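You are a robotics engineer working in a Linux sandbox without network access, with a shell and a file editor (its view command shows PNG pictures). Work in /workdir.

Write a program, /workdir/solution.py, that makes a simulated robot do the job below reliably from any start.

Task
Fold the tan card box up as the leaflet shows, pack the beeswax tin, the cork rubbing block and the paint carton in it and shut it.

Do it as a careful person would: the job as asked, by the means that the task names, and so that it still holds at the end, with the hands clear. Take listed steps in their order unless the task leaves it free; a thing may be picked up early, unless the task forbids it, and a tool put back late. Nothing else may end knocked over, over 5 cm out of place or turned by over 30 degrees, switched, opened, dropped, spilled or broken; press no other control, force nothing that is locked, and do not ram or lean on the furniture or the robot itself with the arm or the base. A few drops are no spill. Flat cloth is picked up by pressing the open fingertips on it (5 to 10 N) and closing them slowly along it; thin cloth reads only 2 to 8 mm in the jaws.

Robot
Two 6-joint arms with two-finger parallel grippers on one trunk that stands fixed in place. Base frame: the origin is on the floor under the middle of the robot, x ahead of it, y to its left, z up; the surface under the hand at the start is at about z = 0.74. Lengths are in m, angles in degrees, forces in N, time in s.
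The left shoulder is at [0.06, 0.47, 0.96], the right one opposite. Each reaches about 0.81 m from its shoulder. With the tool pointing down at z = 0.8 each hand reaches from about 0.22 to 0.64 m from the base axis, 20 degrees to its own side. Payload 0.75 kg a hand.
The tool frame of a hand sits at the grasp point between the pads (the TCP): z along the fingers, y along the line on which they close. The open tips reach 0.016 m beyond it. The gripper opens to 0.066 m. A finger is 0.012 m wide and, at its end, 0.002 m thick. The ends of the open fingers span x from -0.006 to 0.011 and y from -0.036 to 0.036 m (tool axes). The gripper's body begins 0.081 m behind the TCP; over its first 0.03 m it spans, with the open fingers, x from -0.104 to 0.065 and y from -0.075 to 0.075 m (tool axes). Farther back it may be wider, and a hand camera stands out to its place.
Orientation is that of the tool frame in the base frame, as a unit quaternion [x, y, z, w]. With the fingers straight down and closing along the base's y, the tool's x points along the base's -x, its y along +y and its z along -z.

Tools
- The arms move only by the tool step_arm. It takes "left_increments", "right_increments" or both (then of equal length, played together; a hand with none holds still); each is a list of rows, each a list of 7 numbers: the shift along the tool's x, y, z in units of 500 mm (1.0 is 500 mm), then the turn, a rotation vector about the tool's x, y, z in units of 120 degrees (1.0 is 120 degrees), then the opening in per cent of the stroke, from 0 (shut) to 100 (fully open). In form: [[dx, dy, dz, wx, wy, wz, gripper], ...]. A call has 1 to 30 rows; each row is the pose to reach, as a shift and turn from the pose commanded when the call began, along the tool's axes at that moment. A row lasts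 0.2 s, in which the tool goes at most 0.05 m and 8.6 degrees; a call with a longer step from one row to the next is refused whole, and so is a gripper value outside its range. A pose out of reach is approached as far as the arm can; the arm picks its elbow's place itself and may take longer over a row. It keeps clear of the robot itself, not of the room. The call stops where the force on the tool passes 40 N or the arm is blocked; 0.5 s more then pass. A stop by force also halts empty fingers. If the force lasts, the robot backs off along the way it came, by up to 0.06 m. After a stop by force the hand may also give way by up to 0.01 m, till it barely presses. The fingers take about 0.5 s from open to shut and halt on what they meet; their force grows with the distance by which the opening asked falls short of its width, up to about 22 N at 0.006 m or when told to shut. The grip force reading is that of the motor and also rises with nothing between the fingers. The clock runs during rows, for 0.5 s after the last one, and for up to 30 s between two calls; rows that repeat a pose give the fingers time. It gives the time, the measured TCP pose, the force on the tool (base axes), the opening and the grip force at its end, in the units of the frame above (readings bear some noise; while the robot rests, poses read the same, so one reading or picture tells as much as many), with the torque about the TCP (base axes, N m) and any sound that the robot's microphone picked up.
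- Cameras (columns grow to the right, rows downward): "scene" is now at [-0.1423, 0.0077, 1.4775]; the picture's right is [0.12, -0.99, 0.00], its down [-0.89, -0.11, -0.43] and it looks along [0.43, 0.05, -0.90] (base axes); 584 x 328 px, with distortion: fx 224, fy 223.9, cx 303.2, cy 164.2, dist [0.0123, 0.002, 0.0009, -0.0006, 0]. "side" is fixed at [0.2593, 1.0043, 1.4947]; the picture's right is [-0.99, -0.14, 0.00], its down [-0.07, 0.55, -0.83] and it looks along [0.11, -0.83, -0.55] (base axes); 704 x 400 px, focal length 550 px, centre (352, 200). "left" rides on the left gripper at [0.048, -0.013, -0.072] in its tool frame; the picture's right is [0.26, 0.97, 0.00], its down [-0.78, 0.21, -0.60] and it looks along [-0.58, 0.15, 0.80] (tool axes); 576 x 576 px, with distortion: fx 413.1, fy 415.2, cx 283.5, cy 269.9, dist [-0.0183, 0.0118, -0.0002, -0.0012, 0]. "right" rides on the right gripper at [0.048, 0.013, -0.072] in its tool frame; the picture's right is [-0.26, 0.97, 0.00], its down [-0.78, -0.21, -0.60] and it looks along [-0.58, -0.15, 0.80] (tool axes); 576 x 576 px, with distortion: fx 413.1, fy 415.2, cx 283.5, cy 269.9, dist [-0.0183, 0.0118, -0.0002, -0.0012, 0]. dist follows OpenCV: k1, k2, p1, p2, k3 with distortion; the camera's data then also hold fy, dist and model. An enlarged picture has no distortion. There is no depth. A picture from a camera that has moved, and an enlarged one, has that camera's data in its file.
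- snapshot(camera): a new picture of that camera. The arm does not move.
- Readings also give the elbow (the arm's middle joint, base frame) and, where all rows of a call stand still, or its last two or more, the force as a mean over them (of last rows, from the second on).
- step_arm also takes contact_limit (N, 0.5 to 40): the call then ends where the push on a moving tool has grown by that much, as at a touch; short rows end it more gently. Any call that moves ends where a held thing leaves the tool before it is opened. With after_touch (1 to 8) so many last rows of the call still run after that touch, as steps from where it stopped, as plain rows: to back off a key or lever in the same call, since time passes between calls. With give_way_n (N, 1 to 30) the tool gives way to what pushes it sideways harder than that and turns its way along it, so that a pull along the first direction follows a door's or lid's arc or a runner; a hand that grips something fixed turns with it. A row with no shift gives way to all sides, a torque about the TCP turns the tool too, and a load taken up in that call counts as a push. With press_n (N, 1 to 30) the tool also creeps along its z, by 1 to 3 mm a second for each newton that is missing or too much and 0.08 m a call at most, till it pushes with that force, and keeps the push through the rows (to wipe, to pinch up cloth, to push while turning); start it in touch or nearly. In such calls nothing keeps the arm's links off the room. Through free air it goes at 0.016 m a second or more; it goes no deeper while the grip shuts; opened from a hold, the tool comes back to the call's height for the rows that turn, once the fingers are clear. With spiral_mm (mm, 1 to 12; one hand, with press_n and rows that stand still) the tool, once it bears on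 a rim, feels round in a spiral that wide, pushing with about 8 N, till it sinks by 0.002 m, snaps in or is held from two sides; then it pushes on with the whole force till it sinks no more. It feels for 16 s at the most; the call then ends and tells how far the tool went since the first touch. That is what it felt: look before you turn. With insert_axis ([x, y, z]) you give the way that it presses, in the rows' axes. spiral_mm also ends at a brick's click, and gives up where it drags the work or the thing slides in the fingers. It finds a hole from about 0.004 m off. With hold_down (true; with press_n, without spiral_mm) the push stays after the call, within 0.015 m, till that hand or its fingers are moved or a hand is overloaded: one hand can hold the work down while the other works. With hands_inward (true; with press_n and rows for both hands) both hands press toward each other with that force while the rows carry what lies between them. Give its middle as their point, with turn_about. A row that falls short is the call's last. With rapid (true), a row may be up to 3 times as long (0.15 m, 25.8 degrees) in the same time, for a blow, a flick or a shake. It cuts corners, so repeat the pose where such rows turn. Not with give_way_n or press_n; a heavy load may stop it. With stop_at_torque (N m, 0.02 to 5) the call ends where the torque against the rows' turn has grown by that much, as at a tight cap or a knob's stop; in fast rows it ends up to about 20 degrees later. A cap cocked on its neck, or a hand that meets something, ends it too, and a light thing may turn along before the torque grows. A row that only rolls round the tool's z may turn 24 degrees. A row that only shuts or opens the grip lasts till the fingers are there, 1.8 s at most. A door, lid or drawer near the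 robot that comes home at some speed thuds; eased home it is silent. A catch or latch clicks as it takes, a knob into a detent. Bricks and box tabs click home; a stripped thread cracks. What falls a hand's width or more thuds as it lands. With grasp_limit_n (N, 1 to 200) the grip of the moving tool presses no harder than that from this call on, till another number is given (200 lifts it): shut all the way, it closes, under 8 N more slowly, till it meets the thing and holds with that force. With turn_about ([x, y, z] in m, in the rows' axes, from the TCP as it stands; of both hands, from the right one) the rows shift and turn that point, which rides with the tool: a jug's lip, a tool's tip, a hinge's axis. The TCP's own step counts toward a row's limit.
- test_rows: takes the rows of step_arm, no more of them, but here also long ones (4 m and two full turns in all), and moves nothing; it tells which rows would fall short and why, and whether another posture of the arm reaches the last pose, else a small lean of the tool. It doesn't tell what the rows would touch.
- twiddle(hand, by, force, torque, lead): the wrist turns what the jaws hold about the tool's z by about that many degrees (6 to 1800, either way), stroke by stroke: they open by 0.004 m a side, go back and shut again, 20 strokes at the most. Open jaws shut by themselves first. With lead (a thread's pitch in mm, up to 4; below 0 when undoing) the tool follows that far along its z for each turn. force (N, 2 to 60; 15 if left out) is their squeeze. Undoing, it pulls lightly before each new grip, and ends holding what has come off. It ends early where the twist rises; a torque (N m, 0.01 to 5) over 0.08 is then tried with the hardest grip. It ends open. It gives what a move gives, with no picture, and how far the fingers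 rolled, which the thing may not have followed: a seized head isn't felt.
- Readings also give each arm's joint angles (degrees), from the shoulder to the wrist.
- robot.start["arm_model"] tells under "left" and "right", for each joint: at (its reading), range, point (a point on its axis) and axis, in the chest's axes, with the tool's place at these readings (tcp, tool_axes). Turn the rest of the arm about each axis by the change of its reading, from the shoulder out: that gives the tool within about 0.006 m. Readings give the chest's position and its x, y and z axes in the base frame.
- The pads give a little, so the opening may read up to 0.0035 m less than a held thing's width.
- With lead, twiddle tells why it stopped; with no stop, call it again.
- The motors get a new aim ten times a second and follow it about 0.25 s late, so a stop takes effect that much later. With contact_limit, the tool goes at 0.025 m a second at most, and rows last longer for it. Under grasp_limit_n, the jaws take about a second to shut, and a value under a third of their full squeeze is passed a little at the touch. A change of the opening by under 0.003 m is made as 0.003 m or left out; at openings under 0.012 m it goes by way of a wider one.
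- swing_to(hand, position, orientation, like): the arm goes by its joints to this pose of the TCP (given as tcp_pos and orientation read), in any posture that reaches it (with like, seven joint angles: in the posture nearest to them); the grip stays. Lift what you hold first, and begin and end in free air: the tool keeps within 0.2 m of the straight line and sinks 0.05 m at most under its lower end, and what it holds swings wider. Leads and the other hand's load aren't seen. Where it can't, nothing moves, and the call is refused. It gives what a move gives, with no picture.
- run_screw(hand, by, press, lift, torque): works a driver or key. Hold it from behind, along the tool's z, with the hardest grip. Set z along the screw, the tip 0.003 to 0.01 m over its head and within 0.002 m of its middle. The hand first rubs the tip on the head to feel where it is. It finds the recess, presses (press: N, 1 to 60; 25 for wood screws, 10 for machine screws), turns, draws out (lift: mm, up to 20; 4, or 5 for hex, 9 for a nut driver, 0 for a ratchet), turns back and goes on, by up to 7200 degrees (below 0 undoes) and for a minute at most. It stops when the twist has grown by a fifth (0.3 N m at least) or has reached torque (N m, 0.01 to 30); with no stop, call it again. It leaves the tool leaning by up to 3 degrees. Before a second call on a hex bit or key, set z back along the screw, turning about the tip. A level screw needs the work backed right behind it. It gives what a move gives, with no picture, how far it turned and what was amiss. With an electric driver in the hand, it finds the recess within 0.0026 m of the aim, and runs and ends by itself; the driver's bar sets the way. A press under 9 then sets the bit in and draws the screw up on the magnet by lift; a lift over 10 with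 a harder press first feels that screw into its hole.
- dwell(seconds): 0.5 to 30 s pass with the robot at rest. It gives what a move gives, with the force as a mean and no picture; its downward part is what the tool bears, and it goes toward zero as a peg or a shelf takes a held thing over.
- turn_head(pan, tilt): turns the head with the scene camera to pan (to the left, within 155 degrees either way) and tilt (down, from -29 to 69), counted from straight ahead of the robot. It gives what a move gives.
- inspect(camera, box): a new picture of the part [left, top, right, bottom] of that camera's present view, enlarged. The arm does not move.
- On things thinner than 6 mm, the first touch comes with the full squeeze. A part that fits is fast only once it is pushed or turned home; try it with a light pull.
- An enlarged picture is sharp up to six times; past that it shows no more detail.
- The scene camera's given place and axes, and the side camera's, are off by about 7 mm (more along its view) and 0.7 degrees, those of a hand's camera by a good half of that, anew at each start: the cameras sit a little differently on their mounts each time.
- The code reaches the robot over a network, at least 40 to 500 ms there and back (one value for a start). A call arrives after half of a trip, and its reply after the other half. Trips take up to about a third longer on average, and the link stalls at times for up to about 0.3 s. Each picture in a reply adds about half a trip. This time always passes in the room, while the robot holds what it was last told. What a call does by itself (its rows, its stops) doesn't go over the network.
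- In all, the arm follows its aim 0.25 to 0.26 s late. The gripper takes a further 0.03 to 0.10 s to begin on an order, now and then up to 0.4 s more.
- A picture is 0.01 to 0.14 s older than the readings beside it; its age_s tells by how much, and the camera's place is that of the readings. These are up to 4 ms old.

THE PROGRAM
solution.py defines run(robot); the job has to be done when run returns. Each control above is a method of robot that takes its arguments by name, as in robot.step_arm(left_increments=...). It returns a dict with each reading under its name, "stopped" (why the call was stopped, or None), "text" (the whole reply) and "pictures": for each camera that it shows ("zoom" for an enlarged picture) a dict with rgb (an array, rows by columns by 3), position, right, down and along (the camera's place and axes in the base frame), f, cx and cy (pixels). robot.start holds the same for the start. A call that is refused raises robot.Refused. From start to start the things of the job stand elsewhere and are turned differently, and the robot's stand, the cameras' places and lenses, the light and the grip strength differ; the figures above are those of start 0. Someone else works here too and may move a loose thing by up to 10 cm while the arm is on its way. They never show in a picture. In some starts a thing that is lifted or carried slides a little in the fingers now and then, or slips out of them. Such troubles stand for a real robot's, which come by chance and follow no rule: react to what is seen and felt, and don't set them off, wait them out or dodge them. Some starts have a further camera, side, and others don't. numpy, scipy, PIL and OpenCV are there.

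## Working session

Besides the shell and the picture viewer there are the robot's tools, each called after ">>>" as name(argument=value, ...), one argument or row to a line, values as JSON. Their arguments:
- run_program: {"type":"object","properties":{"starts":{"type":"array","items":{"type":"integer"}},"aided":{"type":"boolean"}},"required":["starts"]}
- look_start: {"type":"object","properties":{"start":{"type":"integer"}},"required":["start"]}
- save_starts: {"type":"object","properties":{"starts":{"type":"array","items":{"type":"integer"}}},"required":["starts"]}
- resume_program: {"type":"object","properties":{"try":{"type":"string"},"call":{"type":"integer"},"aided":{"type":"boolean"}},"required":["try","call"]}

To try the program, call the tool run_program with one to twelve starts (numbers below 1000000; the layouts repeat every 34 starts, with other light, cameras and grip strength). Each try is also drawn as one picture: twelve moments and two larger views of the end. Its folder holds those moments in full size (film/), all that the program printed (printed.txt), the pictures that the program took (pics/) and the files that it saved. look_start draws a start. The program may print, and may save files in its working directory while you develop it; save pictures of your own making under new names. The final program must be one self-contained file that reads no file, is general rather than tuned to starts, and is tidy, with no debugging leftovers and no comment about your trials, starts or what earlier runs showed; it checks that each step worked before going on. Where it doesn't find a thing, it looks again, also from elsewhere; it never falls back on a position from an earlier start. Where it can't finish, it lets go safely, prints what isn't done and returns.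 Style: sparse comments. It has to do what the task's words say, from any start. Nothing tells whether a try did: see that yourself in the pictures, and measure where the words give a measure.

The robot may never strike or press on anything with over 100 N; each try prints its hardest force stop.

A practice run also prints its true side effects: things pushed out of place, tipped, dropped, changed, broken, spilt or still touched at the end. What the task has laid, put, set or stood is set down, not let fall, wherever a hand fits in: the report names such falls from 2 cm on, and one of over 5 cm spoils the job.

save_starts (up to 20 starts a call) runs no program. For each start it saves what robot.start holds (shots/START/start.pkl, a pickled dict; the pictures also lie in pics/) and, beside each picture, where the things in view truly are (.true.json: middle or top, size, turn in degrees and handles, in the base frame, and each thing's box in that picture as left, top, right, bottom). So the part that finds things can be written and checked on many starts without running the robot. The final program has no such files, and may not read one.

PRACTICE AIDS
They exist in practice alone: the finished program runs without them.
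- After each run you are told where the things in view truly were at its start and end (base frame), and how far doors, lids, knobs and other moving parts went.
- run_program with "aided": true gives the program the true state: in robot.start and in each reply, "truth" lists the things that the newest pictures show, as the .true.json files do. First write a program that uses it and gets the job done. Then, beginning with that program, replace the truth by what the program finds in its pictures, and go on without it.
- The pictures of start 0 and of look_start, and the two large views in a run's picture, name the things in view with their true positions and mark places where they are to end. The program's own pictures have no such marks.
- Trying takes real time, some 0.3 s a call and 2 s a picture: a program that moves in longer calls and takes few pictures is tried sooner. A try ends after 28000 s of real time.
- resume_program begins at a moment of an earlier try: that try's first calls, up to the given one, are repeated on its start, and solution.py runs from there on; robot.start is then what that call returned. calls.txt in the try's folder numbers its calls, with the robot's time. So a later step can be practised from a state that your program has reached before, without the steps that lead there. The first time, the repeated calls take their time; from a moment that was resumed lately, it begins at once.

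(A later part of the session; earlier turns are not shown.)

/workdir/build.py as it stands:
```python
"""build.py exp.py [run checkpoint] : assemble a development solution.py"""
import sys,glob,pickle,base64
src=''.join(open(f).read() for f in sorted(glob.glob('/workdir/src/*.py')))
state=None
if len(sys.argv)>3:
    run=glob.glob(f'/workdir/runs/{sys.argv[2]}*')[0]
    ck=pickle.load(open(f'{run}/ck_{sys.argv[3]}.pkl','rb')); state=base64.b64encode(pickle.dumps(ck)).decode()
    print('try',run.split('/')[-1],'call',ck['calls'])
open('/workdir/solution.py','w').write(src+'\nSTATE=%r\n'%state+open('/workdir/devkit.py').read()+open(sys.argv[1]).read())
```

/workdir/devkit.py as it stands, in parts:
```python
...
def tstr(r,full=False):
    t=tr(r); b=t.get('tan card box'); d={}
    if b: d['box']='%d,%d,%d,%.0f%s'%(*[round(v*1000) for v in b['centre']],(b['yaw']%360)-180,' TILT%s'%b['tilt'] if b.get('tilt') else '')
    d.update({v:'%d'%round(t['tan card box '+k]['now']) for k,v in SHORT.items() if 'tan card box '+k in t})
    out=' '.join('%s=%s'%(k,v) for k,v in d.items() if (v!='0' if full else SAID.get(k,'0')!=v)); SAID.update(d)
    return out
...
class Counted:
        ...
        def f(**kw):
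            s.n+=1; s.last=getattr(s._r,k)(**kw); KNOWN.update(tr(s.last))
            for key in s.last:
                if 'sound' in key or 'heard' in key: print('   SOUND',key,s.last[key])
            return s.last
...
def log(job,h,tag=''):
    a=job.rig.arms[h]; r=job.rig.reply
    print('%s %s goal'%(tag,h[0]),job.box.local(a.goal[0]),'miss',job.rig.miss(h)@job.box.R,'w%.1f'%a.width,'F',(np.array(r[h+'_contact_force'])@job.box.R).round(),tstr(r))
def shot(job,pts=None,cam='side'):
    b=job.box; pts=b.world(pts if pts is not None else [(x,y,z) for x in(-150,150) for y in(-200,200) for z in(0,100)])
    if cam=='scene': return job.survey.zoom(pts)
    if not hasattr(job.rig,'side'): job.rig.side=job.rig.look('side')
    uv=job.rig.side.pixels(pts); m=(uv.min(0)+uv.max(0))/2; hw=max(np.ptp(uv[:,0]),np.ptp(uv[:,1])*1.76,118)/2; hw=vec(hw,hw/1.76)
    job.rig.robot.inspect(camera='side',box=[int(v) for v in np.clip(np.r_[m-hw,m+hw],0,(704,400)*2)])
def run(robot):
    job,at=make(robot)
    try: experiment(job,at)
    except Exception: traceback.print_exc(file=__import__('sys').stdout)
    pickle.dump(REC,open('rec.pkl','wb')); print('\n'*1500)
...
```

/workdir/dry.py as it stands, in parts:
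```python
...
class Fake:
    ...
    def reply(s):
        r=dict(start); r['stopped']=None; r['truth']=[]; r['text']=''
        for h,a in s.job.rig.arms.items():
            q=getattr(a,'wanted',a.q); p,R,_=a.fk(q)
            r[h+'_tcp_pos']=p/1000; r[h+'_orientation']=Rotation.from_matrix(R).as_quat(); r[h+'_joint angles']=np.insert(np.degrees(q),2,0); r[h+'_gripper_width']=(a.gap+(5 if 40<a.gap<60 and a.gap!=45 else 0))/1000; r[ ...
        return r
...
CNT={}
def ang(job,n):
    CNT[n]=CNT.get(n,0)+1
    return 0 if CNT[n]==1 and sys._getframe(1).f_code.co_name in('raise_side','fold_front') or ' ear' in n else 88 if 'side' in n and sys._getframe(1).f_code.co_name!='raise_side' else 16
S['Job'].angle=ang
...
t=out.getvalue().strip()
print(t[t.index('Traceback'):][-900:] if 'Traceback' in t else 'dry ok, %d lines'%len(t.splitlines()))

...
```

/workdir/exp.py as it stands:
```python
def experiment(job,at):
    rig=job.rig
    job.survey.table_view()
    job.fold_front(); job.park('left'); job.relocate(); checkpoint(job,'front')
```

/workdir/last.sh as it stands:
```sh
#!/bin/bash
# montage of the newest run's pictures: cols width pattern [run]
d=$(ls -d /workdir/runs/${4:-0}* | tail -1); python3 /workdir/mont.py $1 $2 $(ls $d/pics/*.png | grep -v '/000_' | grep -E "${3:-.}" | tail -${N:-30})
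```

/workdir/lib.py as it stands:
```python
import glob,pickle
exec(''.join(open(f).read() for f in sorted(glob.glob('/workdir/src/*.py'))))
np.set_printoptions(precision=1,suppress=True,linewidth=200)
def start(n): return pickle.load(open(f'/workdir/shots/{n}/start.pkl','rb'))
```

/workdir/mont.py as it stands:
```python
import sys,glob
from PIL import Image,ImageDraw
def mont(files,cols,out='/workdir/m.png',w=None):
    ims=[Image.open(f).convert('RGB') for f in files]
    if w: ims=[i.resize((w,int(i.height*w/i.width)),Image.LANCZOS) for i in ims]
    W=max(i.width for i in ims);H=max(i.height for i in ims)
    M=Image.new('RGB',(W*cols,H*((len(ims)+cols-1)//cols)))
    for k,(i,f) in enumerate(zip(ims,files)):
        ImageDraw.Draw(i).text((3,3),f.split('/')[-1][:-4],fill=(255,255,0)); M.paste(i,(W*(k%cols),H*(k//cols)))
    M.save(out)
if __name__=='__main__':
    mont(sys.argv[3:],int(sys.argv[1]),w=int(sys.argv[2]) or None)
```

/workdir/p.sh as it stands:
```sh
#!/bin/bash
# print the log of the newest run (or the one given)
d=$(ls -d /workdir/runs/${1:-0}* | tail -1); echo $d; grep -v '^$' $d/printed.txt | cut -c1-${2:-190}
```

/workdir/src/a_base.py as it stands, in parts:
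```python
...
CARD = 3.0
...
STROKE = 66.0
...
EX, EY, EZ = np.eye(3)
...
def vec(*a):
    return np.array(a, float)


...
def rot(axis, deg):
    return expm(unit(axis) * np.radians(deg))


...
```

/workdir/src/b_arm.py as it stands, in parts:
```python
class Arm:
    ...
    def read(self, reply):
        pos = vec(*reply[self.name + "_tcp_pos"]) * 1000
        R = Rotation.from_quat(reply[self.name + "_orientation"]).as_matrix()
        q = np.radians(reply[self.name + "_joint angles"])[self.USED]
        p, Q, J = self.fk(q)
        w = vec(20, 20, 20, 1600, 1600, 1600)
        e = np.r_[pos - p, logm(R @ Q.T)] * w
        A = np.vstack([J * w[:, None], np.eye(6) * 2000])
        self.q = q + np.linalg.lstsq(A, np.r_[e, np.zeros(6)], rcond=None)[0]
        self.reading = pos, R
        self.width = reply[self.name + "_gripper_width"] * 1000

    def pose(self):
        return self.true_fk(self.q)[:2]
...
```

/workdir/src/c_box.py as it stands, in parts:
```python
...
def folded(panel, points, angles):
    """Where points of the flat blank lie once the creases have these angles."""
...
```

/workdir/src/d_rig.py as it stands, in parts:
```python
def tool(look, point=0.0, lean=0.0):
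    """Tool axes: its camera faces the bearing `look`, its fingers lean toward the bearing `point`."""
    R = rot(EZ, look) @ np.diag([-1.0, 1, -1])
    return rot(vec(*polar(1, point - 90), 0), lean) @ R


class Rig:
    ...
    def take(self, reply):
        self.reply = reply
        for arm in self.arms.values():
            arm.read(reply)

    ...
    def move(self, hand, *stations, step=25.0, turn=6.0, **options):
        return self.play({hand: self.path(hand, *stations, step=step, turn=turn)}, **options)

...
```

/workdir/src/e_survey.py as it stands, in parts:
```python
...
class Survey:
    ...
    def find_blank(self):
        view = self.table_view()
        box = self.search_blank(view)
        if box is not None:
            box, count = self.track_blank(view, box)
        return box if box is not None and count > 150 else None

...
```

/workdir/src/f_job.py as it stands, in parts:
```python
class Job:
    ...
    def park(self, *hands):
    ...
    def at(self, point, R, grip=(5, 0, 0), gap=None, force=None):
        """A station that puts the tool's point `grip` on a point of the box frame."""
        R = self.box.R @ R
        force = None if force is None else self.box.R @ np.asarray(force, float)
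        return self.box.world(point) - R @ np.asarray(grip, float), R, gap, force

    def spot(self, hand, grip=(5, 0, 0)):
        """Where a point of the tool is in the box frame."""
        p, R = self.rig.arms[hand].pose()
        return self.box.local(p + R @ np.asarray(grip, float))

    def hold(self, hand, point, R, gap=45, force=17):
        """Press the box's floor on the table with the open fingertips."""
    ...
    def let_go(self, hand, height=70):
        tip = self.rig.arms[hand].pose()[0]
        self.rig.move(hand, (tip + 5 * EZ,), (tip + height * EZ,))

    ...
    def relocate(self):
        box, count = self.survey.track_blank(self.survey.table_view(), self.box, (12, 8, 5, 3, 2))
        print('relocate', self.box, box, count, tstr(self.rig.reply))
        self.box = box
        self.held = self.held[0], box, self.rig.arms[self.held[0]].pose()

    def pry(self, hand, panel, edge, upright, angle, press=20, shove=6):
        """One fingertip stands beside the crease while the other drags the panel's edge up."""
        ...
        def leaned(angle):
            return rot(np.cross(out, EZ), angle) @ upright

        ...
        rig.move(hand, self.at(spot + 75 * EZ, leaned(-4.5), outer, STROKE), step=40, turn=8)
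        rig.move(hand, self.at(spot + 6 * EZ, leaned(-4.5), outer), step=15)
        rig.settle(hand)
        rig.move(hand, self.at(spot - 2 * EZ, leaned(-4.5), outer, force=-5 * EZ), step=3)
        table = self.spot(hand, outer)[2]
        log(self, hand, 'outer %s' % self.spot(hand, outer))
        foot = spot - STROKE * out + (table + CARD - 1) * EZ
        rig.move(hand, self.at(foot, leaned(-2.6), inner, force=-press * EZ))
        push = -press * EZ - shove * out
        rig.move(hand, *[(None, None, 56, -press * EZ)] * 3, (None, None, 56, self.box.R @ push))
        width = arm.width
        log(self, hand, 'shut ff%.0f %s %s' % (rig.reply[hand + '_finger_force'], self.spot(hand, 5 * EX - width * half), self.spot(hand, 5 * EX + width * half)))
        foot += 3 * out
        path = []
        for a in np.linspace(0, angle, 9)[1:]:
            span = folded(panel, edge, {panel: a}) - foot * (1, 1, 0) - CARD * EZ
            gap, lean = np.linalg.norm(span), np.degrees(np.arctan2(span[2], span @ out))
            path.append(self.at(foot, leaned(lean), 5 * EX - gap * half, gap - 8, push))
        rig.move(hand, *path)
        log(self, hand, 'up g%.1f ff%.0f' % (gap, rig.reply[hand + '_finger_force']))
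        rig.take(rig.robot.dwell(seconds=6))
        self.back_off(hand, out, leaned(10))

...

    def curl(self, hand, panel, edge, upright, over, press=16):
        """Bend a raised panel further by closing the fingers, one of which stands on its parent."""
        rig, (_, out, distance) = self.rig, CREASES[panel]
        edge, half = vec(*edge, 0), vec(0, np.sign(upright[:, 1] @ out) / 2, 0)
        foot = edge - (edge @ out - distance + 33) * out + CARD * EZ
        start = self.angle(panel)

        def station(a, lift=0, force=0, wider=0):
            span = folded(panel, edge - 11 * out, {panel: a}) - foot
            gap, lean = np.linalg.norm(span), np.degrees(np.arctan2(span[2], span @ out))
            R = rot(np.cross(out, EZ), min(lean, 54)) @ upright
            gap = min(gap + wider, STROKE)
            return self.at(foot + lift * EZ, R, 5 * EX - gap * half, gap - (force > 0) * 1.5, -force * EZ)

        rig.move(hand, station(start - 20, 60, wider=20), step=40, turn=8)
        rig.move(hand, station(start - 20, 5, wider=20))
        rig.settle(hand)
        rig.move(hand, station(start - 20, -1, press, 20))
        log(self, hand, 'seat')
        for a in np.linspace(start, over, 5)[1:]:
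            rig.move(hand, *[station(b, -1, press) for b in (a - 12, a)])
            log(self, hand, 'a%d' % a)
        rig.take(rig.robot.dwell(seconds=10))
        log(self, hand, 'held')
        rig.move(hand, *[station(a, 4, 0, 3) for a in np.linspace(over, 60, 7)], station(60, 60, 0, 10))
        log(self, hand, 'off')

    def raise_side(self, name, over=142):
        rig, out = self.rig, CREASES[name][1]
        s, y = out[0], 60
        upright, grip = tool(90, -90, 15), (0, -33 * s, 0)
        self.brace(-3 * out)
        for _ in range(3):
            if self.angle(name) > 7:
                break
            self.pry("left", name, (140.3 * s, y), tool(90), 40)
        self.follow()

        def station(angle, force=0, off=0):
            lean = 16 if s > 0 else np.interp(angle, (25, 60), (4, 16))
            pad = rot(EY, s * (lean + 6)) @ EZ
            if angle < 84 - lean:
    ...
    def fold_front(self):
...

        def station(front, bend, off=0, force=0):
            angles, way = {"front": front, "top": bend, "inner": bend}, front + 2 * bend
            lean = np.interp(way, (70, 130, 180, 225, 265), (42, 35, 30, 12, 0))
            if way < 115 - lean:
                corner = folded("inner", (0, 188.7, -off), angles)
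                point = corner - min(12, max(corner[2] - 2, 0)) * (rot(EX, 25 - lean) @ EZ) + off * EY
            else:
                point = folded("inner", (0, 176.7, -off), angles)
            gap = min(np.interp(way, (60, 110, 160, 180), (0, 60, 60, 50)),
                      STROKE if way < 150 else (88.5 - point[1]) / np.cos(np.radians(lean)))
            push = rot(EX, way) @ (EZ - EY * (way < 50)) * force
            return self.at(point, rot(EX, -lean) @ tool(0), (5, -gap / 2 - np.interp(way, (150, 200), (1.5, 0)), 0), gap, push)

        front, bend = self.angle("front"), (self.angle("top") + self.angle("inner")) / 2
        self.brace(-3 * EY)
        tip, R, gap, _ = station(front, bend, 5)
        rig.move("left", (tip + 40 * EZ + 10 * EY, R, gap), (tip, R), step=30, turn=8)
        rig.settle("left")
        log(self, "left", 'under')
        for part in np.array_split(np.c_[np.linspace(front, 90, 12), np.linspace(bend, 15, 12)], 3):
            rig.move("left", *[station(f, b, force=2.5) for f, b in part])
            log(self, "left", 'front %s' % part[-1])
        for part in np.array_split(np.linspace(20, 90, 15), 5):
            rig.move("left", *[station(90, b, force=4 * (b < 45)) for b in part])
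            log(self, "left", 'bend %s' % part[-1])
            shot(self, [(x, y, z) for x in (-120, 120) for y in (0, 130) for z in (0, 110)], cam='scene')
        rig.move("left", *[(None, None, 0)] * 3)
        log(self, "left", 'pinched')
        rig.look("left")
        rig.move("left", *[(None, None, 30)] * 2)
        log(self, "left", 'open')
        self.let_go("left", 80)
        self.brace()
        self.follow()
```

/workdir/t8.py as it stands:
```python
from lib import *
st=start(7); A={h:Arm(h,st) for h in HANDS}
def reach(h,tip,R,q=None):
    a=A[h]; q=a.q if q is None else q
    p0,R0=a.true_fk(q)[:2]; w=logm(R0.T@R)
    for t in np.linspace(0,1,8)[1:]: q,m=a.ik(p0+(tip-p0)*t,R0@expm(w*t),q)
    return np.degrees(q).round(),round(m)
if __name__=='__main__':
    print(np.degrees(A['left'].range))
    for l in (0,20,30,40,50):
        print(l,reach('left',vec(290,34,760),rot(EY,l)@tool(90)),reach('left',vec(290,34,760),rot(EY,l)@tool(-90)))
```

```bash
cd /workdir && ./p.sh | cut -c1-200 | head -12
```

```text
/workdir/runs/032_start7
outer [ -0.1 191.9   0.6] l goal [  5.  158.3   0.6] miss [-0.1  0.7  2.6] w65.9 F [-4.  4. 17.] box=378,47,741,2 LS=72 RS=75 LFE=86 RFE=84
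shut ff4 [ -0.1 130.4   3.3] [ -0.1 188.1   0.6] l goal [  5.  158.2   1.1] miss [-0.1  1.1  0.8] w57.8 F [-1.  9. 23.] 
up g58.3 ff10 l goal [  5.  152.7  18.4] miss [ 0.3  2.  -0.4] w53.0 F [-11.  23.  26.] WT=14 IW=26
off l goal [  5.5 179.4  73.1] miss [ 1.4  1.4 -2.7] w65.9 F [ 8. -8. -3.] box=379,46,741,2 WT=0 IW=13
under l goal [  5.  193.8   1.2] miss [-1.6 -2.   0.7] w0.0 F [-13.   4.  14.] box=379,47,741,2
front [24.5  8.8] l goal [  5.  169.8  43.1] miss [ 0.4  0.5 -5. ] w0.0 F [-3.  4. -6.] FW=12 WT=9 IW=25
front [57.3 11.9] l goal [  5.  133.   73.5] miss [ 1.4 -0.1  0.2] w25.3 F [-5.  5. -3.] box=380,47,741,2 FW=50 WT=11 IW=26
front [90. 15.] l goal [ 5.  94.4 68.9] miss [ 3.8  2.4 -1.3] w60.2 F [-8.  7.  4.] LFE=93 RFE=92 FW=91 WT=6 IW=20
bend 30.0 l goal [ 5.  72.6 62.9] miss [ 4.4  2.4 -2.6] w41.0 F [-9. 11.  6.] LS=71 RS=74 LFE=126 RFE=137 FW=99 WT=14 IW=29
bend 45.0 l goal [ 5.  68.5 44.6] miss [ 4.1 -1.1  4. ] w46.7 F [-9.  9. 10.] LS=70 RS=73 LFE=134 RFE=144 FW=102 WT=34 IW=32
Traceback (most recent call last):
```

```bash
cd /workdir && cat > t9.py <<'E'
from t8 import *
for l in (0,20,30,40,50,56):
    tip=vec(382,170,743)+rot(EX,l)@vec(0,27,0)
    print(l,*[reach(h,tip,rot(EX,l)@tool(k)) for h,k in (('left',0),('right',0),('right',180))])
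E
python3 t9.py
```

```text
0 (array([ 40.,  34., 103.,   0.,  43.,  40.]), 0) (array([64., 60., 22., -0., 80., 64.]), 195) (array([  64.,   60.,   21.,    0.,   80., -115.]), 198)
20 (array([ 47.,  41.,  88., -15.,  66.,  55.]), 0) (array([61., 68.,  4.,  9., 74., 61.]), 164) (array([  61.,   62.,   21.,   10.,   65., -121.]), 194)
30 (array([ 50.,  47.,  79., -19.,  78.,  58.]), 0) (array([60., 68., 21., 17., 58., 54.]), 208) (array([ 61.,  66.,  17.,   9.,  65., 173.]), 310)
40 (array([ 52.,  54.,  70., -23.,  90.,  59.]), 0) (array([58., 68., 17., 25., 51., 49.]), 41) (array([ 60.,  68.,  19.,  19.,  51., 173.]), 256)
50 (array([ 54.,  61.,  59., -27., 103.,  59.]), 0) (array([57., 68., 38., 46., 35., 26.]), 47) (array([ 57.,  68.,  38.,  45.,  35., 173.]), 133)
56 (array([ 55.,  66.,  51., -30., 110.,  57.]), 0) (array([56., 68., 45., 64., 31.,  9.]), 21) (array([ 56.,  68.,  45.,  64.,  31., 173.]), 61)
```

```bash
cd /workdir && python3 - <<'E'
s=open('src/f_job.py').read()
old=s[s.index("        path = []\n        for a in np.linspace(0, angle, 9)[1:]:\n            span"):s.index("    def curl(")]
new='''
        def station(a, wider, lift=0, force=None):
            span = folded(panel, edge, {panel: a}) - foot * (1, 1, 0) - CARD * EZ
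            gap, lean = np.linalg.norm(span), np.degrees(np.arctan2(span[2], span @ out))
            return self.at(foot + lift * EZ, leaned(lean), 5 * EX - gap * half, min(gap + wider, STROKE), force)

        rig.move(hand, *[station(a, -8, 0, push) for a in np.arange(5, angle + 1, 5)])
        log(self, hand, 'up ff%.0f' % (rig.reply[hand + '_finger_force']))
        rig.take(rig.robot.dwell(seconds=8))
        rig.move(hand, station(angle, 8, 2), station(0.75 * angle, 8, 6), station(0.5 * angle, 8, 12))
        tip = rig.arms[hand].goal[0]
        rig.move(hand, (tip + 10 * self.box.R @ out + 15 * EZ,), (tip + 20 * self.box.R @ out + 50 * EZ, self.box.R @ leaned(5)))
        log(self, hand, 'off')

'''
s=s.replace(old,new)
old=s[s.index("        for _ in range(3):\n            if self.angle(\"top\")"):s.index("        def station(front, bend")]
new='''        self.park("right")
        for _ in range(3):
            if self.angle("top") + self.angle("inner") + 2 * self.angle("front") > 7:
                break
            self.pry("left", "top", (0, 188.7), tool(0), 70)
        self.hold("right", (0, -40), tool(-90, 90, 33))
        self.relocate()

'''
s=s.replace(old,new)
s=s.replace("np.linspace(front, 90, 12), np.linspace(bend, 15, 12)], 3)","np.linspace(front, 85, 12), np.linspace(bend, 30, 12)], 3)")
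s=s.replace("np.array_split(np.linspace(20, 90, 15), 5)","np.array_split(np.linspace(34, 90, 15), 5)")
s=s.replace("station(90, b, force=4 * (b < 45))","station(np.interp(b, (45, 65), (85, 90)), b, force=4 * (b < 45))")
s=s.replace("(88.5 - point[1])","(np.interp(bend, (45, 65), (91.5, 88.5)) - point[1])")
s=s.replace("            shot(self, [(x, y, z) for x in (-120, 120) for y in (0, 130) for z in (0, 110)], cam='scene')\n","            shot(self, [(x, y, z) for x in (-100, 100) for y in (30, 100) for z in (0, 80)], cam='scene')\n")
open('src/f_job.py','w').write(s)
s=open('devkit.py').read()
s=s.replace("    except Exception: traceback","    except Failed as e: print('FAILED',e,[f'{f.name}:{f.lineno}' for f in traceback.extract_tb(e.__traceback__)][1:4],tstr(job.rig.reply))\n    except Exception: traceback")
open('devkit.py','w').write(s)
s=open('dry.py').read()
s=s.replace("return 0 if CNT[n]==1 and","return 0 if CNT[n]==1 and")
s=s.replace("print(t[t.index('Traceback'):][-900:] if 'Traceback' in t else","print(t[t.index('FAILED'):] if 'FAILED' in t else t[t.index('Traceback'):][-900:] if 'Traceback' in t else")
open('dry.py','w').write(s)
E
python3 build.py exp.py 030 ears && python3 dry.py 7
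```

```text
try 030_start7 call 124
FAILED the left hand can't reach [381. 182. 764.] ['experiment:855', 'fold_front:734', 'pry:632']
 ! {'ltable': 1, 'lreach': -807, 'lelbow': 12} experiment:855 fold_front:734 pry:632
```

```bash
cd /workdir && sed -i 's/self.pry("left", "top", (0, 188.7), tool(0), 70)/self.pry("left", "inner", (0, 188.7), tool(0), 65)/' src/f_job.py && python3 build.py exp.py 030 ears && python3 dry.py 7
```

```text
try 030_start7 call 124
dry ok, 18 lines
```

>>> resume_program(
  try="030_start7",
  call=124,
  aided=true,
)

```text
start 7: the program ran to its end; ended at 344 s after 41 calls; force stops 1, the hardest at 40 N; side effects: kit is still touched; picture: runs/033_start7/film.png
truly, at the start (base frame, m): tan card box middle [0.382, -0.002, 0.741], turned -179.0 degrees; beeswax tin middle [0.594, -0.267, 0.75], turned 9.0 degrees; tan card box inside top [0.382, -0.004, 0.743], turned -179.0 degrees; cork rubbing block middle [0.614, -0.112, 0.75], turned 108.0 degrees; paint carton middle [0.589, 0.057, 0.75], turned -151.0 degrees; tan card box front wall middle [0.38, 0.109, 0.741], turned to -0.0 degrees (shut 90.0, open 0.0); tan card box wall top middle [0.38, 0.137, 0.741], turned to -0.0 degrees (shut 90.0, open 0.0); tan card box right front ear middle [0.264, 0.108, 0.741], turned to -0.0 degrees (shut 90.0, open 0.0); tan card box right side middle [0.266, -0.005, 0.741], turned to 0.0 degrees (shut 90.0, open 0.0); tan card box inner wall middle [0.379, 0.164, 0.741], turned to -0.0 degrees (shut 90.0, open 0.0); tan card box left front ear middle [0.496, 0.112, 0.741], turned to -0.0 degrees (shut 90.0, open 0.0); tan card box left side middle [0.499, 0.0, 0.741], turned to 0.0 degrees (shut 90.0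, open 0.0); tan card box back wall middle [0.385, -0.114, 0.741], turned to -0.0 degrees (shut 90.0, open 0.0); tan card box right lid wing middle [0.281, -0.225, 0.741], turned to 0.0 degrees (shut 90.0, open 0.0); tan card box right back ear middle [0.269, -0.115, 0.741], turned to 0.0 degrees (shut 90.0, open 0.0); tan card box lid middle [0.387, -0.22, 0.741], turned to 0.0 degrees (shut 90.0, open 0.0)
truly, at the end (base frame, m): tan card box middle [0.386, 0.03, 0.741], turned -177.0 degrees; beeswax tin middle [0.594, -0.267, 0.75], turned 9.0 degrees; tan card box inside top [0.386, 0.029, 0.743], turned -177.0 degrees; cork rubbing block middle [0.614, -0.112, 0.75], turned 108.0 degrees; paint carton middle [0.589, 0.057, 0.75], turned -151.0 degrees; tan card box inner wall middle [0.377, 0.197, 0.742], turned to 0.7 degrees (shut 90.0, open 0.0); tan card box wall top middle [0.379, 0.169, 0.742], turned to -0.9 degrees (shut 90.0, open 0.0); tan card box back wall middle [0.391, -0.081, 0.742], turned to 0.1 degrees (shut 90.0, open 0.0); tan card box front wall middle [0.38, 0.142, 0.742], turned to 0.3 degrees (shut 90.0, open 0.0); tan card box right side middle [0.288, 0.025, 0.765], turned to 75.3 degrees (shut 90.0, open 0.0); tan card box left side middle [0.485, 0.036, 0.765], turned to 72.3 degrees (shut 90.0, open 0.0); tan card box right back ear middle [0.294, -0.085, 0.765], turned to -0.2 degrees (shut 90.0, open 0.0); tan card box left back ear middle [0.49, -0.075, 0.765], turned to -0.1 degrees (shut 90.0, open 0.0); tan card box right front ear middle [0.312, 0.113, 0.773], turned to 83.7 degrees (shut 90.0, open 0.0); tan card box left front ear middle [0.452, 0.119, 0.774], turned to 86.0 degrees (shut 90.0, open 0.0); tan card box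 lid middle [0.397, -0.187, 0.742], turned to -0.1 degrees (shut 90.0, open 0.0)
truly, parts that move: tan card box front wall turns from 90 (shut) to 0 (open) degrees: -0 at the start, -0.8 to 0.3 on the way, 0.3 at the end; tan card box wall top turns from 90 (shut) to 0 (open) degrees: -0 at the start, -0.9 to 1.4 on the way, -0.9 at the end; tan card box right front ear turns from 90 (shut) to 0 (open) degrees: -0 at the start, -0 to 84.1 on the way, 83.7 at the end; tan card box right side turns from 90 (shut) to 0 (open) degrees: 0 at the start, 0 to 75.3 on the way, 75.3 at the end; tan card box inner wall turns from 90 (shut) to 0 (open) degrees: -0 at the start, -0.6 to 0.9 on the way, 0.7 at the end; tan card box left front ear turns from 90 (shut) to 0 (open) degrees: -0 at the start, -0 to 86.5 on the way, 86 at the end; tan card box left side turns from 90 (shut) to 0 (open) degrees: 0 at the start, 0 to 72.3 on the way, 72.3 at the end; tan card box back wall turns from 90 (shut) to 0 (open) degrees: -0 at the start, -0 to 0.2 on the way, 0.1 at the end
 [ -1.2 130.8   3.4] [ -1.2 187.3   0.8] l goal [  5.  158.2   1.1] miss [-1.2  0.9  1. ] w56.6 F [-4. 13. 19.] box=380,38,742,2 FW=0 WT=0
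up ff0 l goal [  5.  145.8  22.5] miss [ 0.  -3.6 -2.4] w44.3 F [-10.  18.  23.] box=381,35,742,2
off l goal [  5.  175.2  75.7] miss [ 0.4 -0.3 -1.2] w64.3 F [ 7. -7. -3.] box=382,31,742,2 IW=1
outer [ -0.8 193.2   0.5] l goal [  5.  158.3   0.6] miss [-0.7  2.   2.4] w65.0 F [-10.  10.  17.] 
shut ff0 [ -0.8 130.9   3.3] [ -0.9 186.7   0.7] l goal [  5.  158.2   1. ] miss [-0.8  0.7  1. ] w55.8 F [-5. 12. 20.] box=382,33,742,2 IW=0
up ff0 l goal [  5.  145.8  22.4] miss [ 0.2 -3.1 -1.6] w45.0 F [-8. 18. 22.] box=382,32,742,2 IW=1
off l goal [  5.  175.2  75.6] miss [ 0.7 -0.  -1.3] w64.6 F [ 7. -8. -3.] box=385,30,741,3 WT=-1
relocate (380.8, 40.0, 1.8 deg) (387.6, 23.0, 2.6 deg) 205 
FAILED stopped in row 11 (left hand): the force on the tool passed its limit at 40 N (the reading ['experiment:855', 'fold_front:754', 'move:359'] box=386,30,741,3
```

```bash
cd /workdir && ./p.sh | cut -c1-200 | head -12
```

```text
/workdir/runs/033_start7
outer [ -0.1 192.6   0.6] l goal [  5.  158.3   0.6] miss [-0.1  1.4  2.5] w65.9 F [-7.  7. 15.] box=378,45,741,2 LS=72 RS=75 LFE=86 RFE=84
shut ff3 [ -0.3 131.6   3.3] [ -0.2 188.9   0.7] l goal [  5.  158.2   1.1] miss [-0.2  2.1  0.9] w57.3 F [-4. 11. 20.] box=378,48,741,2
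up ff0 l goal [  5.  145.8  22.5] miss [ 1.  -3.3 -3.1] w42.2 F [-8. 18. 21.] box=379,40,742,2 WT=1 IW=-1
off l goal [  5.  175.2  75.7] miss [ 1.3 -0.2 -1.5] w64.5 F [ 8. -7. -4.] box=380,36,742,2 FW=-1 IW=0
outer [ -1.  191.5   0.6] l goal [  5.  158.3   0.6] miss [-1.   0.3  2.5] w65.0 F [-8.  7. 18.] 
shut ff1 [ -1.2 130.8   3.4] [ -1.2 187.3   0.8] l goal [  5.  158.2   1.1] miss [-1.2  0.9  1. ] w56.6 F [-4. 13. 19.] box=380,38,742,2 FW=0 WT=0
up ff0 l goal [  5.  145.8  22.5] miss [ 0.  -3.6 -2.4] w44.3 F [-10.  18.  23.] box=381,35,742,2
off l goal [  5.  175.2  75.7] miss [ 0.4 -0.3 -1.2] w64.3 F [ 7. -7. -3.] box=382,31,742,2 IW=1
outer [ -0.8 193.2   0.5] l goal [  5.  158.3   0.6] miss [-0.7  2.   2.4] w65.0 F [-10.  10.  17.] 
shut ff0 [ -0.8 130.9   3.3] [ -0.9 186.7   0.7] l goal [  5.  158.2   1. ] miss [-0.8  0.7  1. ] w55.8 F [-5. 12. 20.] box=382,33,742,2 IW=0
up ff0 l goal [  5.  145.8  22.4] miss [ 0.2 -3.1 -1.6] w45.0 F [-8. 18. 22.] box=382,32,742,2 IW=1
```

```bash
cd /workdir && python3 - <<'E'
s=open('src/f_job.py').read()
old=s[s.index("        push = -press * EZ - shove * out\n"):s.index("        def station(a, wider, lift=0")]
new='''        push = -press * EZ - shove * out
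        for _ in range(3):
            rig.move(hand, *[(None, None, min(57, arm.width - 4), -press * EZ)] * 3)
            log(self, hand, 'shut ff%.0f' % arm.grip)
            if arm.grip > 7 or arm.width < 53:
                break
        rig.move(hand, (None, None, None, self.box.R @ push))
        foot = edge - (arm.width + 1) * out + foot[2] * EZ
        shift = self.spot(hand, 5 * EX - arm.width * half) - foot
        shift[2] = 0

'''
s=s.replace(old,new)
s=s.replace("return self.at(foot + lift * EZ, leaned(lean), 5 * EX - gap * half, min(gap + wider, STROKE), force)","return self.at(foot + shift + lift * EZ, leaned(lean), 5 * EX - gap * half, min(gap + wider, STROKE), force)")
s=s.replace("'up ff%.0f' % (rig.reply[hand + '_finger_force'])","'up ff%.0f' % arm.grip")
s=s.replace('''            self.pry("left", "inner", (0, 188.7), tool(0), 65)
''','''            self.relocate()
            self.pry("left", "inner", (0, 188.7), tool(0), 65, shove=3)
        self.relocate()
''')
s=s.replace("self.track_blank","self.track_blank").replace("self.box, (12, 8, 5, 3, 2))","self.box, (20, 12, 8, 5, 3, 2))")
s=s.replace('''        self.park("right")
        for _''','''        self.let_go("right", 20)
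        self.park("right")
        for _''')
open('src/f_job.py','w').write(s)
s=open('src/b_arm.py').read()
s=s.replace('''        self.width = reply[self.name + "_gripper_width"] * 1000
''','''        self.width = reply[self.name + "_gripper_width"] * 1000
        self.grip = reply[self.name + "_finger_force"]
''')
open('src/b_arm.py','w').write(s)
E
python3 build.py exp.py 030 ears && python3 dry.py 7
```

```text
try 030_start7 call 124
dry ok, 21 lines
```

>>> resume_program(
  try="030_start7",
  call=124,
  aided=true,
)

```text
start 7: the program ran to its end; ended at 309 s after 33 calls; force stops 1, the hardest at 40 N; side effects: kit is still touched; kit front is still touched; kit inner is still touched; picture: runs/034_start7/film.png
truly, at the start (base frame, m): tan card box middle [0.382, -0.002, 0.741], turned -179.0 degrees; beeswax tin middle [0.594, -0.267, 0.75], turned 9.0 degrees; tan card box inside top [0.382, -0.004, 0.743], turned -179.0 degrees; cork rubbing block middle [0.614, -0.112, 0.75], turned 108.0 degrees; paint carton middle [0.589, 0.057, 0.75], turned -151.0 degrees; tan card box front wall middle [0.38, 0.109, 0.741], turned to -0.0 degrees (shut 90.0, open 0.0); tan card box wall top middle [0.38, 0.137, 0.741], turned to -0.0 degrees (shut 90.0, open 0.0); tan card box right front ear middle [0.264, 0.108, 0.741], turned to -0.0 degrees (shut 90.0, open 0.0); tan card box right side middle [0.266, -0.005, 0.741], turned to 0.0 degrees (shut 90.0, open 0.0); tan card box inner wall middle [0.379, 0.164, 0.741], turned to -0.0 degrees (shut 90.0, open 0.0); tan card box left front ear middle [0.496, 0.112, 0.741], turned to -0.0 degrees (shut 90.0, open 0.0); tan card box left side middle [0.499, 0.0, 0.741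], turned to 0.0 degrees (shut 90.0, open 0.0); tan card box back wall middle [0.385, -0.114, 0.741], turned to -0.0 degrees (shut 90.0, open 0.0); tan card box right lid wing middle [0.281, -0.225, 0.741], turned to 0.0 degrees (shut 90.0, open 0.0); tan card box right back ear middle [0.269, -0.115, 0.741], turned to 0.0 degrees (shut 90.0, open 0.0); tan card box lid middle [0.387, -0.22, 0.741], turned to 0.0 degrees (shut 90.0, open 0.0)
truly, at the end (base frame, m): tan card box middle [0.38, 0.038, 0.741], turned -178.0 degrees; beeswax tin middle [0.594, -0.267, 0.75], turned 9.0 degrees; tan card box inside top [0.38, 0.037, 0.743], turned -178.0 degrees; cork rubbing block middle [0.614, -0.112, 0.75], turned 108.0 degrees; paint carton middle [0.589, 0.057, 0.75], turned -151.0 degrees; tan card box inner wall middle [0.379, 0.096, 0.799], turned to 68.5 degrees (shut 90.0, open 0.0); tan card box wall top middle [0.378, 0.121, 0.794], turned to 13.2 degrees (shut 90.0, open 0.0); tan card box front wall middle [0.378, 0.123, 0.766], turned to 93.5 degrees (shut 90.0, open 0.0); tan card box back wall middle [0.383, -0.073, 0.742], turned to 0.1 degrees (shut 90.0, open 0.0); tan card box left front ear middle [0.448, 0.116, 0.772], turned to 105.5 degrees (shut 90.0, open 0.0); tan card box right front ear middle [0.309, 0.112, 0.772], turned to 105.6 degrees (shut 90.0, open 0.0); tan card box left side middle [0.477, 0.041, 0.766], turned to 77.0 degrees (shut 90.0, open 0.0); tan card box left back ear middle [0.48, -0.07, 0.765], turned to -0.1 degrees (shut 90.0, open 0.0); tan card box right side middle [0.283, 0.036, 0.766], turned to 77.3 degrees (shut 90.0, open 0.0); tan card box right back ear middle [0.286, -0.075, 0.765], turned to -0.2 degrees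 (shut 90.0, open 0.0); tan card box lid middle [0.386, -0.179, 0.742], turned to -0.1 degrees (shut 90.0, open 0.0)
truly, parts that move: tan card box front wall turns from 90 (shut) to 0 (open) degrees: -0 at the start, -0.2 to 93.6 on the way, 93.5 at the end; tan card box wall top turns from 90 (shut) to 0 (open) degrees: -0 at the start, -0.1 to 16.3 on the way, 13.2 at the end; tan card box right front ear turns from 90 (shut) to 0 (open) degrees: -0 at the start, -0 to 106.1 on the way, 105.6 at the end; tan card box right side turns from 90 (shut) to 0 (open) degrees: 0 at the start, 0 to 77.4 on the way, 77.3 at the end; tan card box inner wall turns from 90 (shut) to 0 (open) degrees: -0 at the start, -0.3 to 68.5 on the way, 68.5 at the end; tan card box left front ear turns from 90 (shut) to 0 (open) degrees: -0 at the start, -0 to 105.6 on the way, 105.5 at the end; tan card box left side turns from 90 (shut) to 0 (open) degrees: 0 at the start, 0 to 77 on the way, 77 at the end; tan card box back wall turns from 90 (shut) to 0 (open) degrees: -0 at the start, -0 to 0.2 on the way, 0.1 at the end
381.0, 39.9, 1.9 deg) (386.6, 32.1, 0.6 deg) 239 
relocate (386.6, 32.1, 0.6 deg) (386.5, 32.1, 0.6 deg) 211 box=379,39,741,2
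under l goal [  5.  189.5   4.4] miss [-0.9 -1.1 -0.3] w0.0 F [-8.  2.  4.] 
front [23.3 17.3] l goal [  5.  160.3  51.2] miss [-1.1 -0.9 -0.9] w0.0 F [-2.  2. -8.] FW=16 WT=9 IW=37
front [54.1 23.7] l goal [  5.  132.1  65.4] miss [ 0.6  0.7 -1.1] w49.3 F [-4.  5. -3.] FW=50 WT=11 IW=44
front [85. 30.] l goal [ 5. 87. 60.] miss [ 1.4 -0.4  0.9] w60.6 F [-6.  6.  6.] LFE=88 RFE=88 FW=84 WT=13 IW=50
bend 42.0 l goal [ 5.  73.2 51.7] miss [ 1.8 -2.9  3.7] w45.4 F [-6.  5. 11.] LS=74 RS=76 LFE=102 RFE=97 FW=92 WT=14 IW=60
bend 54.0 l goal [ 5.  70.2 38.2] miss [ 3.5 -2.2 15.5] w44.3 F [-19.  19.  23.] box=380,39,741,2 LS=75 RS=77 LFE=106 RFE=100 FW=93 WT=16 IW=62
FAILED stopped in row 3 (left hand): the force on the tool passed its limit at 40 N (the readings ['experiment:864', 'fold_front:770', 'move:360'] box=380,38,741,2 LS=77 LFE=105 RFE=106 FW=94 WT=14 IW=67
```

```bash
cd /workdir && ./p.sh | cut -c1-200 | head -16
```

```text
/workdir/runs/034_start7
relocate (380.8, 40.0, 1.8 deg) (381.0, 39.9, 1.9 deg) 254 box=379,47,741,2 RFE=84
outer [ -1.  192.4   0.6] l goal [  5.  158.3   0.6] miss [-1.   1.2  2.5] w65.9 F [-9. 10. 16.] LS=72 RS=75 LFE=86
shut ff6 l goal [  5.  158.2   1.1] miss [-0.8  2.   0.8] w59.4 F [-7.  8. 21.] box=379,49,741,2
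shut ff12 l goal [  5.  158.2   1.1] miss [-0.8  2.1  0.7] w58.9 F [-6.  7. 22.] 
up ff12 l goal [  4.3 148.1  22.5] miss [ 1.5  0.6 -0.3] w47.8 F [-10.  19.  25.] box=379,43,742,2 WT=8 IW=48
off l goal [  4.3 177.6  75.7] miss [ 1.1  1.9 -2.1] w63.8 F [ 8. -8. -4.] box=379,39,742,2 WT=1 IW=24
relocate (381.0, 39.9, 1.9 deg) (386.6, 32.1, 0.6 deg) 239 
relocate (386.6, 32.1, 0.6 deg) (386.5, 32.1, 0.6 deg) 211 box=379,39,741,2
under l goal [  5.  189.5   4.4] miss [-0.9 -1.1 -0.3] w0.0 F [-8.  2.  4.] 
front [23.3 17.3] l goal [  5.  160.3  51.2] miss [-1.1 -0.9 -0.9] w0.0 F [-2.  2. -8.] FW=16 WT=9 IW=37
front [54.1 23.7] l goal [  5.  132.1  65.4] miss [ 0.6  0.7 -1.1] w49.3 F [-4.  5. -3.] FW=50 WT=11 IW=44
front [85. 30.] l goal [ 5. 87. 60.] miss [ 1.4 -0.4  0.9] w60.6 F [-6.  6.  6.] LFE=88 RFE=88 FW=84 WT=13 IW=50
bend 42.0 l goal [ 5.  73.2 51.7] miss [ 1.8 -2.9  3.7] w45.4 F [-6.  5. 11.] LS=74 RS=76 LFE=102 RFE=97 FW=92 WT=14 IW=60
bend 54.0 l goal [ 5.  70.2 38.2] miss [ 3.5 -2.2 15.5] w44.3 F [-19.  19.  23.] box=380,39,741,2 LS=75 RS=77 LFE=106 RFE=100 FW=93 WT=16 IW=62
FAILED stopped in row 3 (left hand): the force on the tool passed its limit at 40 N (the readings ['experiment:864', 'fold_front:770', 'move:360'] box=380,38,741,2 LS=77 LFE=105 RFE=106 FW=9
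```

```bash
cd /workdir && ls runs/034_start7/pics | grep png | tr '\n' ' '; N=2 ./last.sh 2 640 zoom
```

```text
159_zoom.png 162_zoom.png 177_zoom.png 182_zoom.png 191_zoom.png 193_zoom.png 
```

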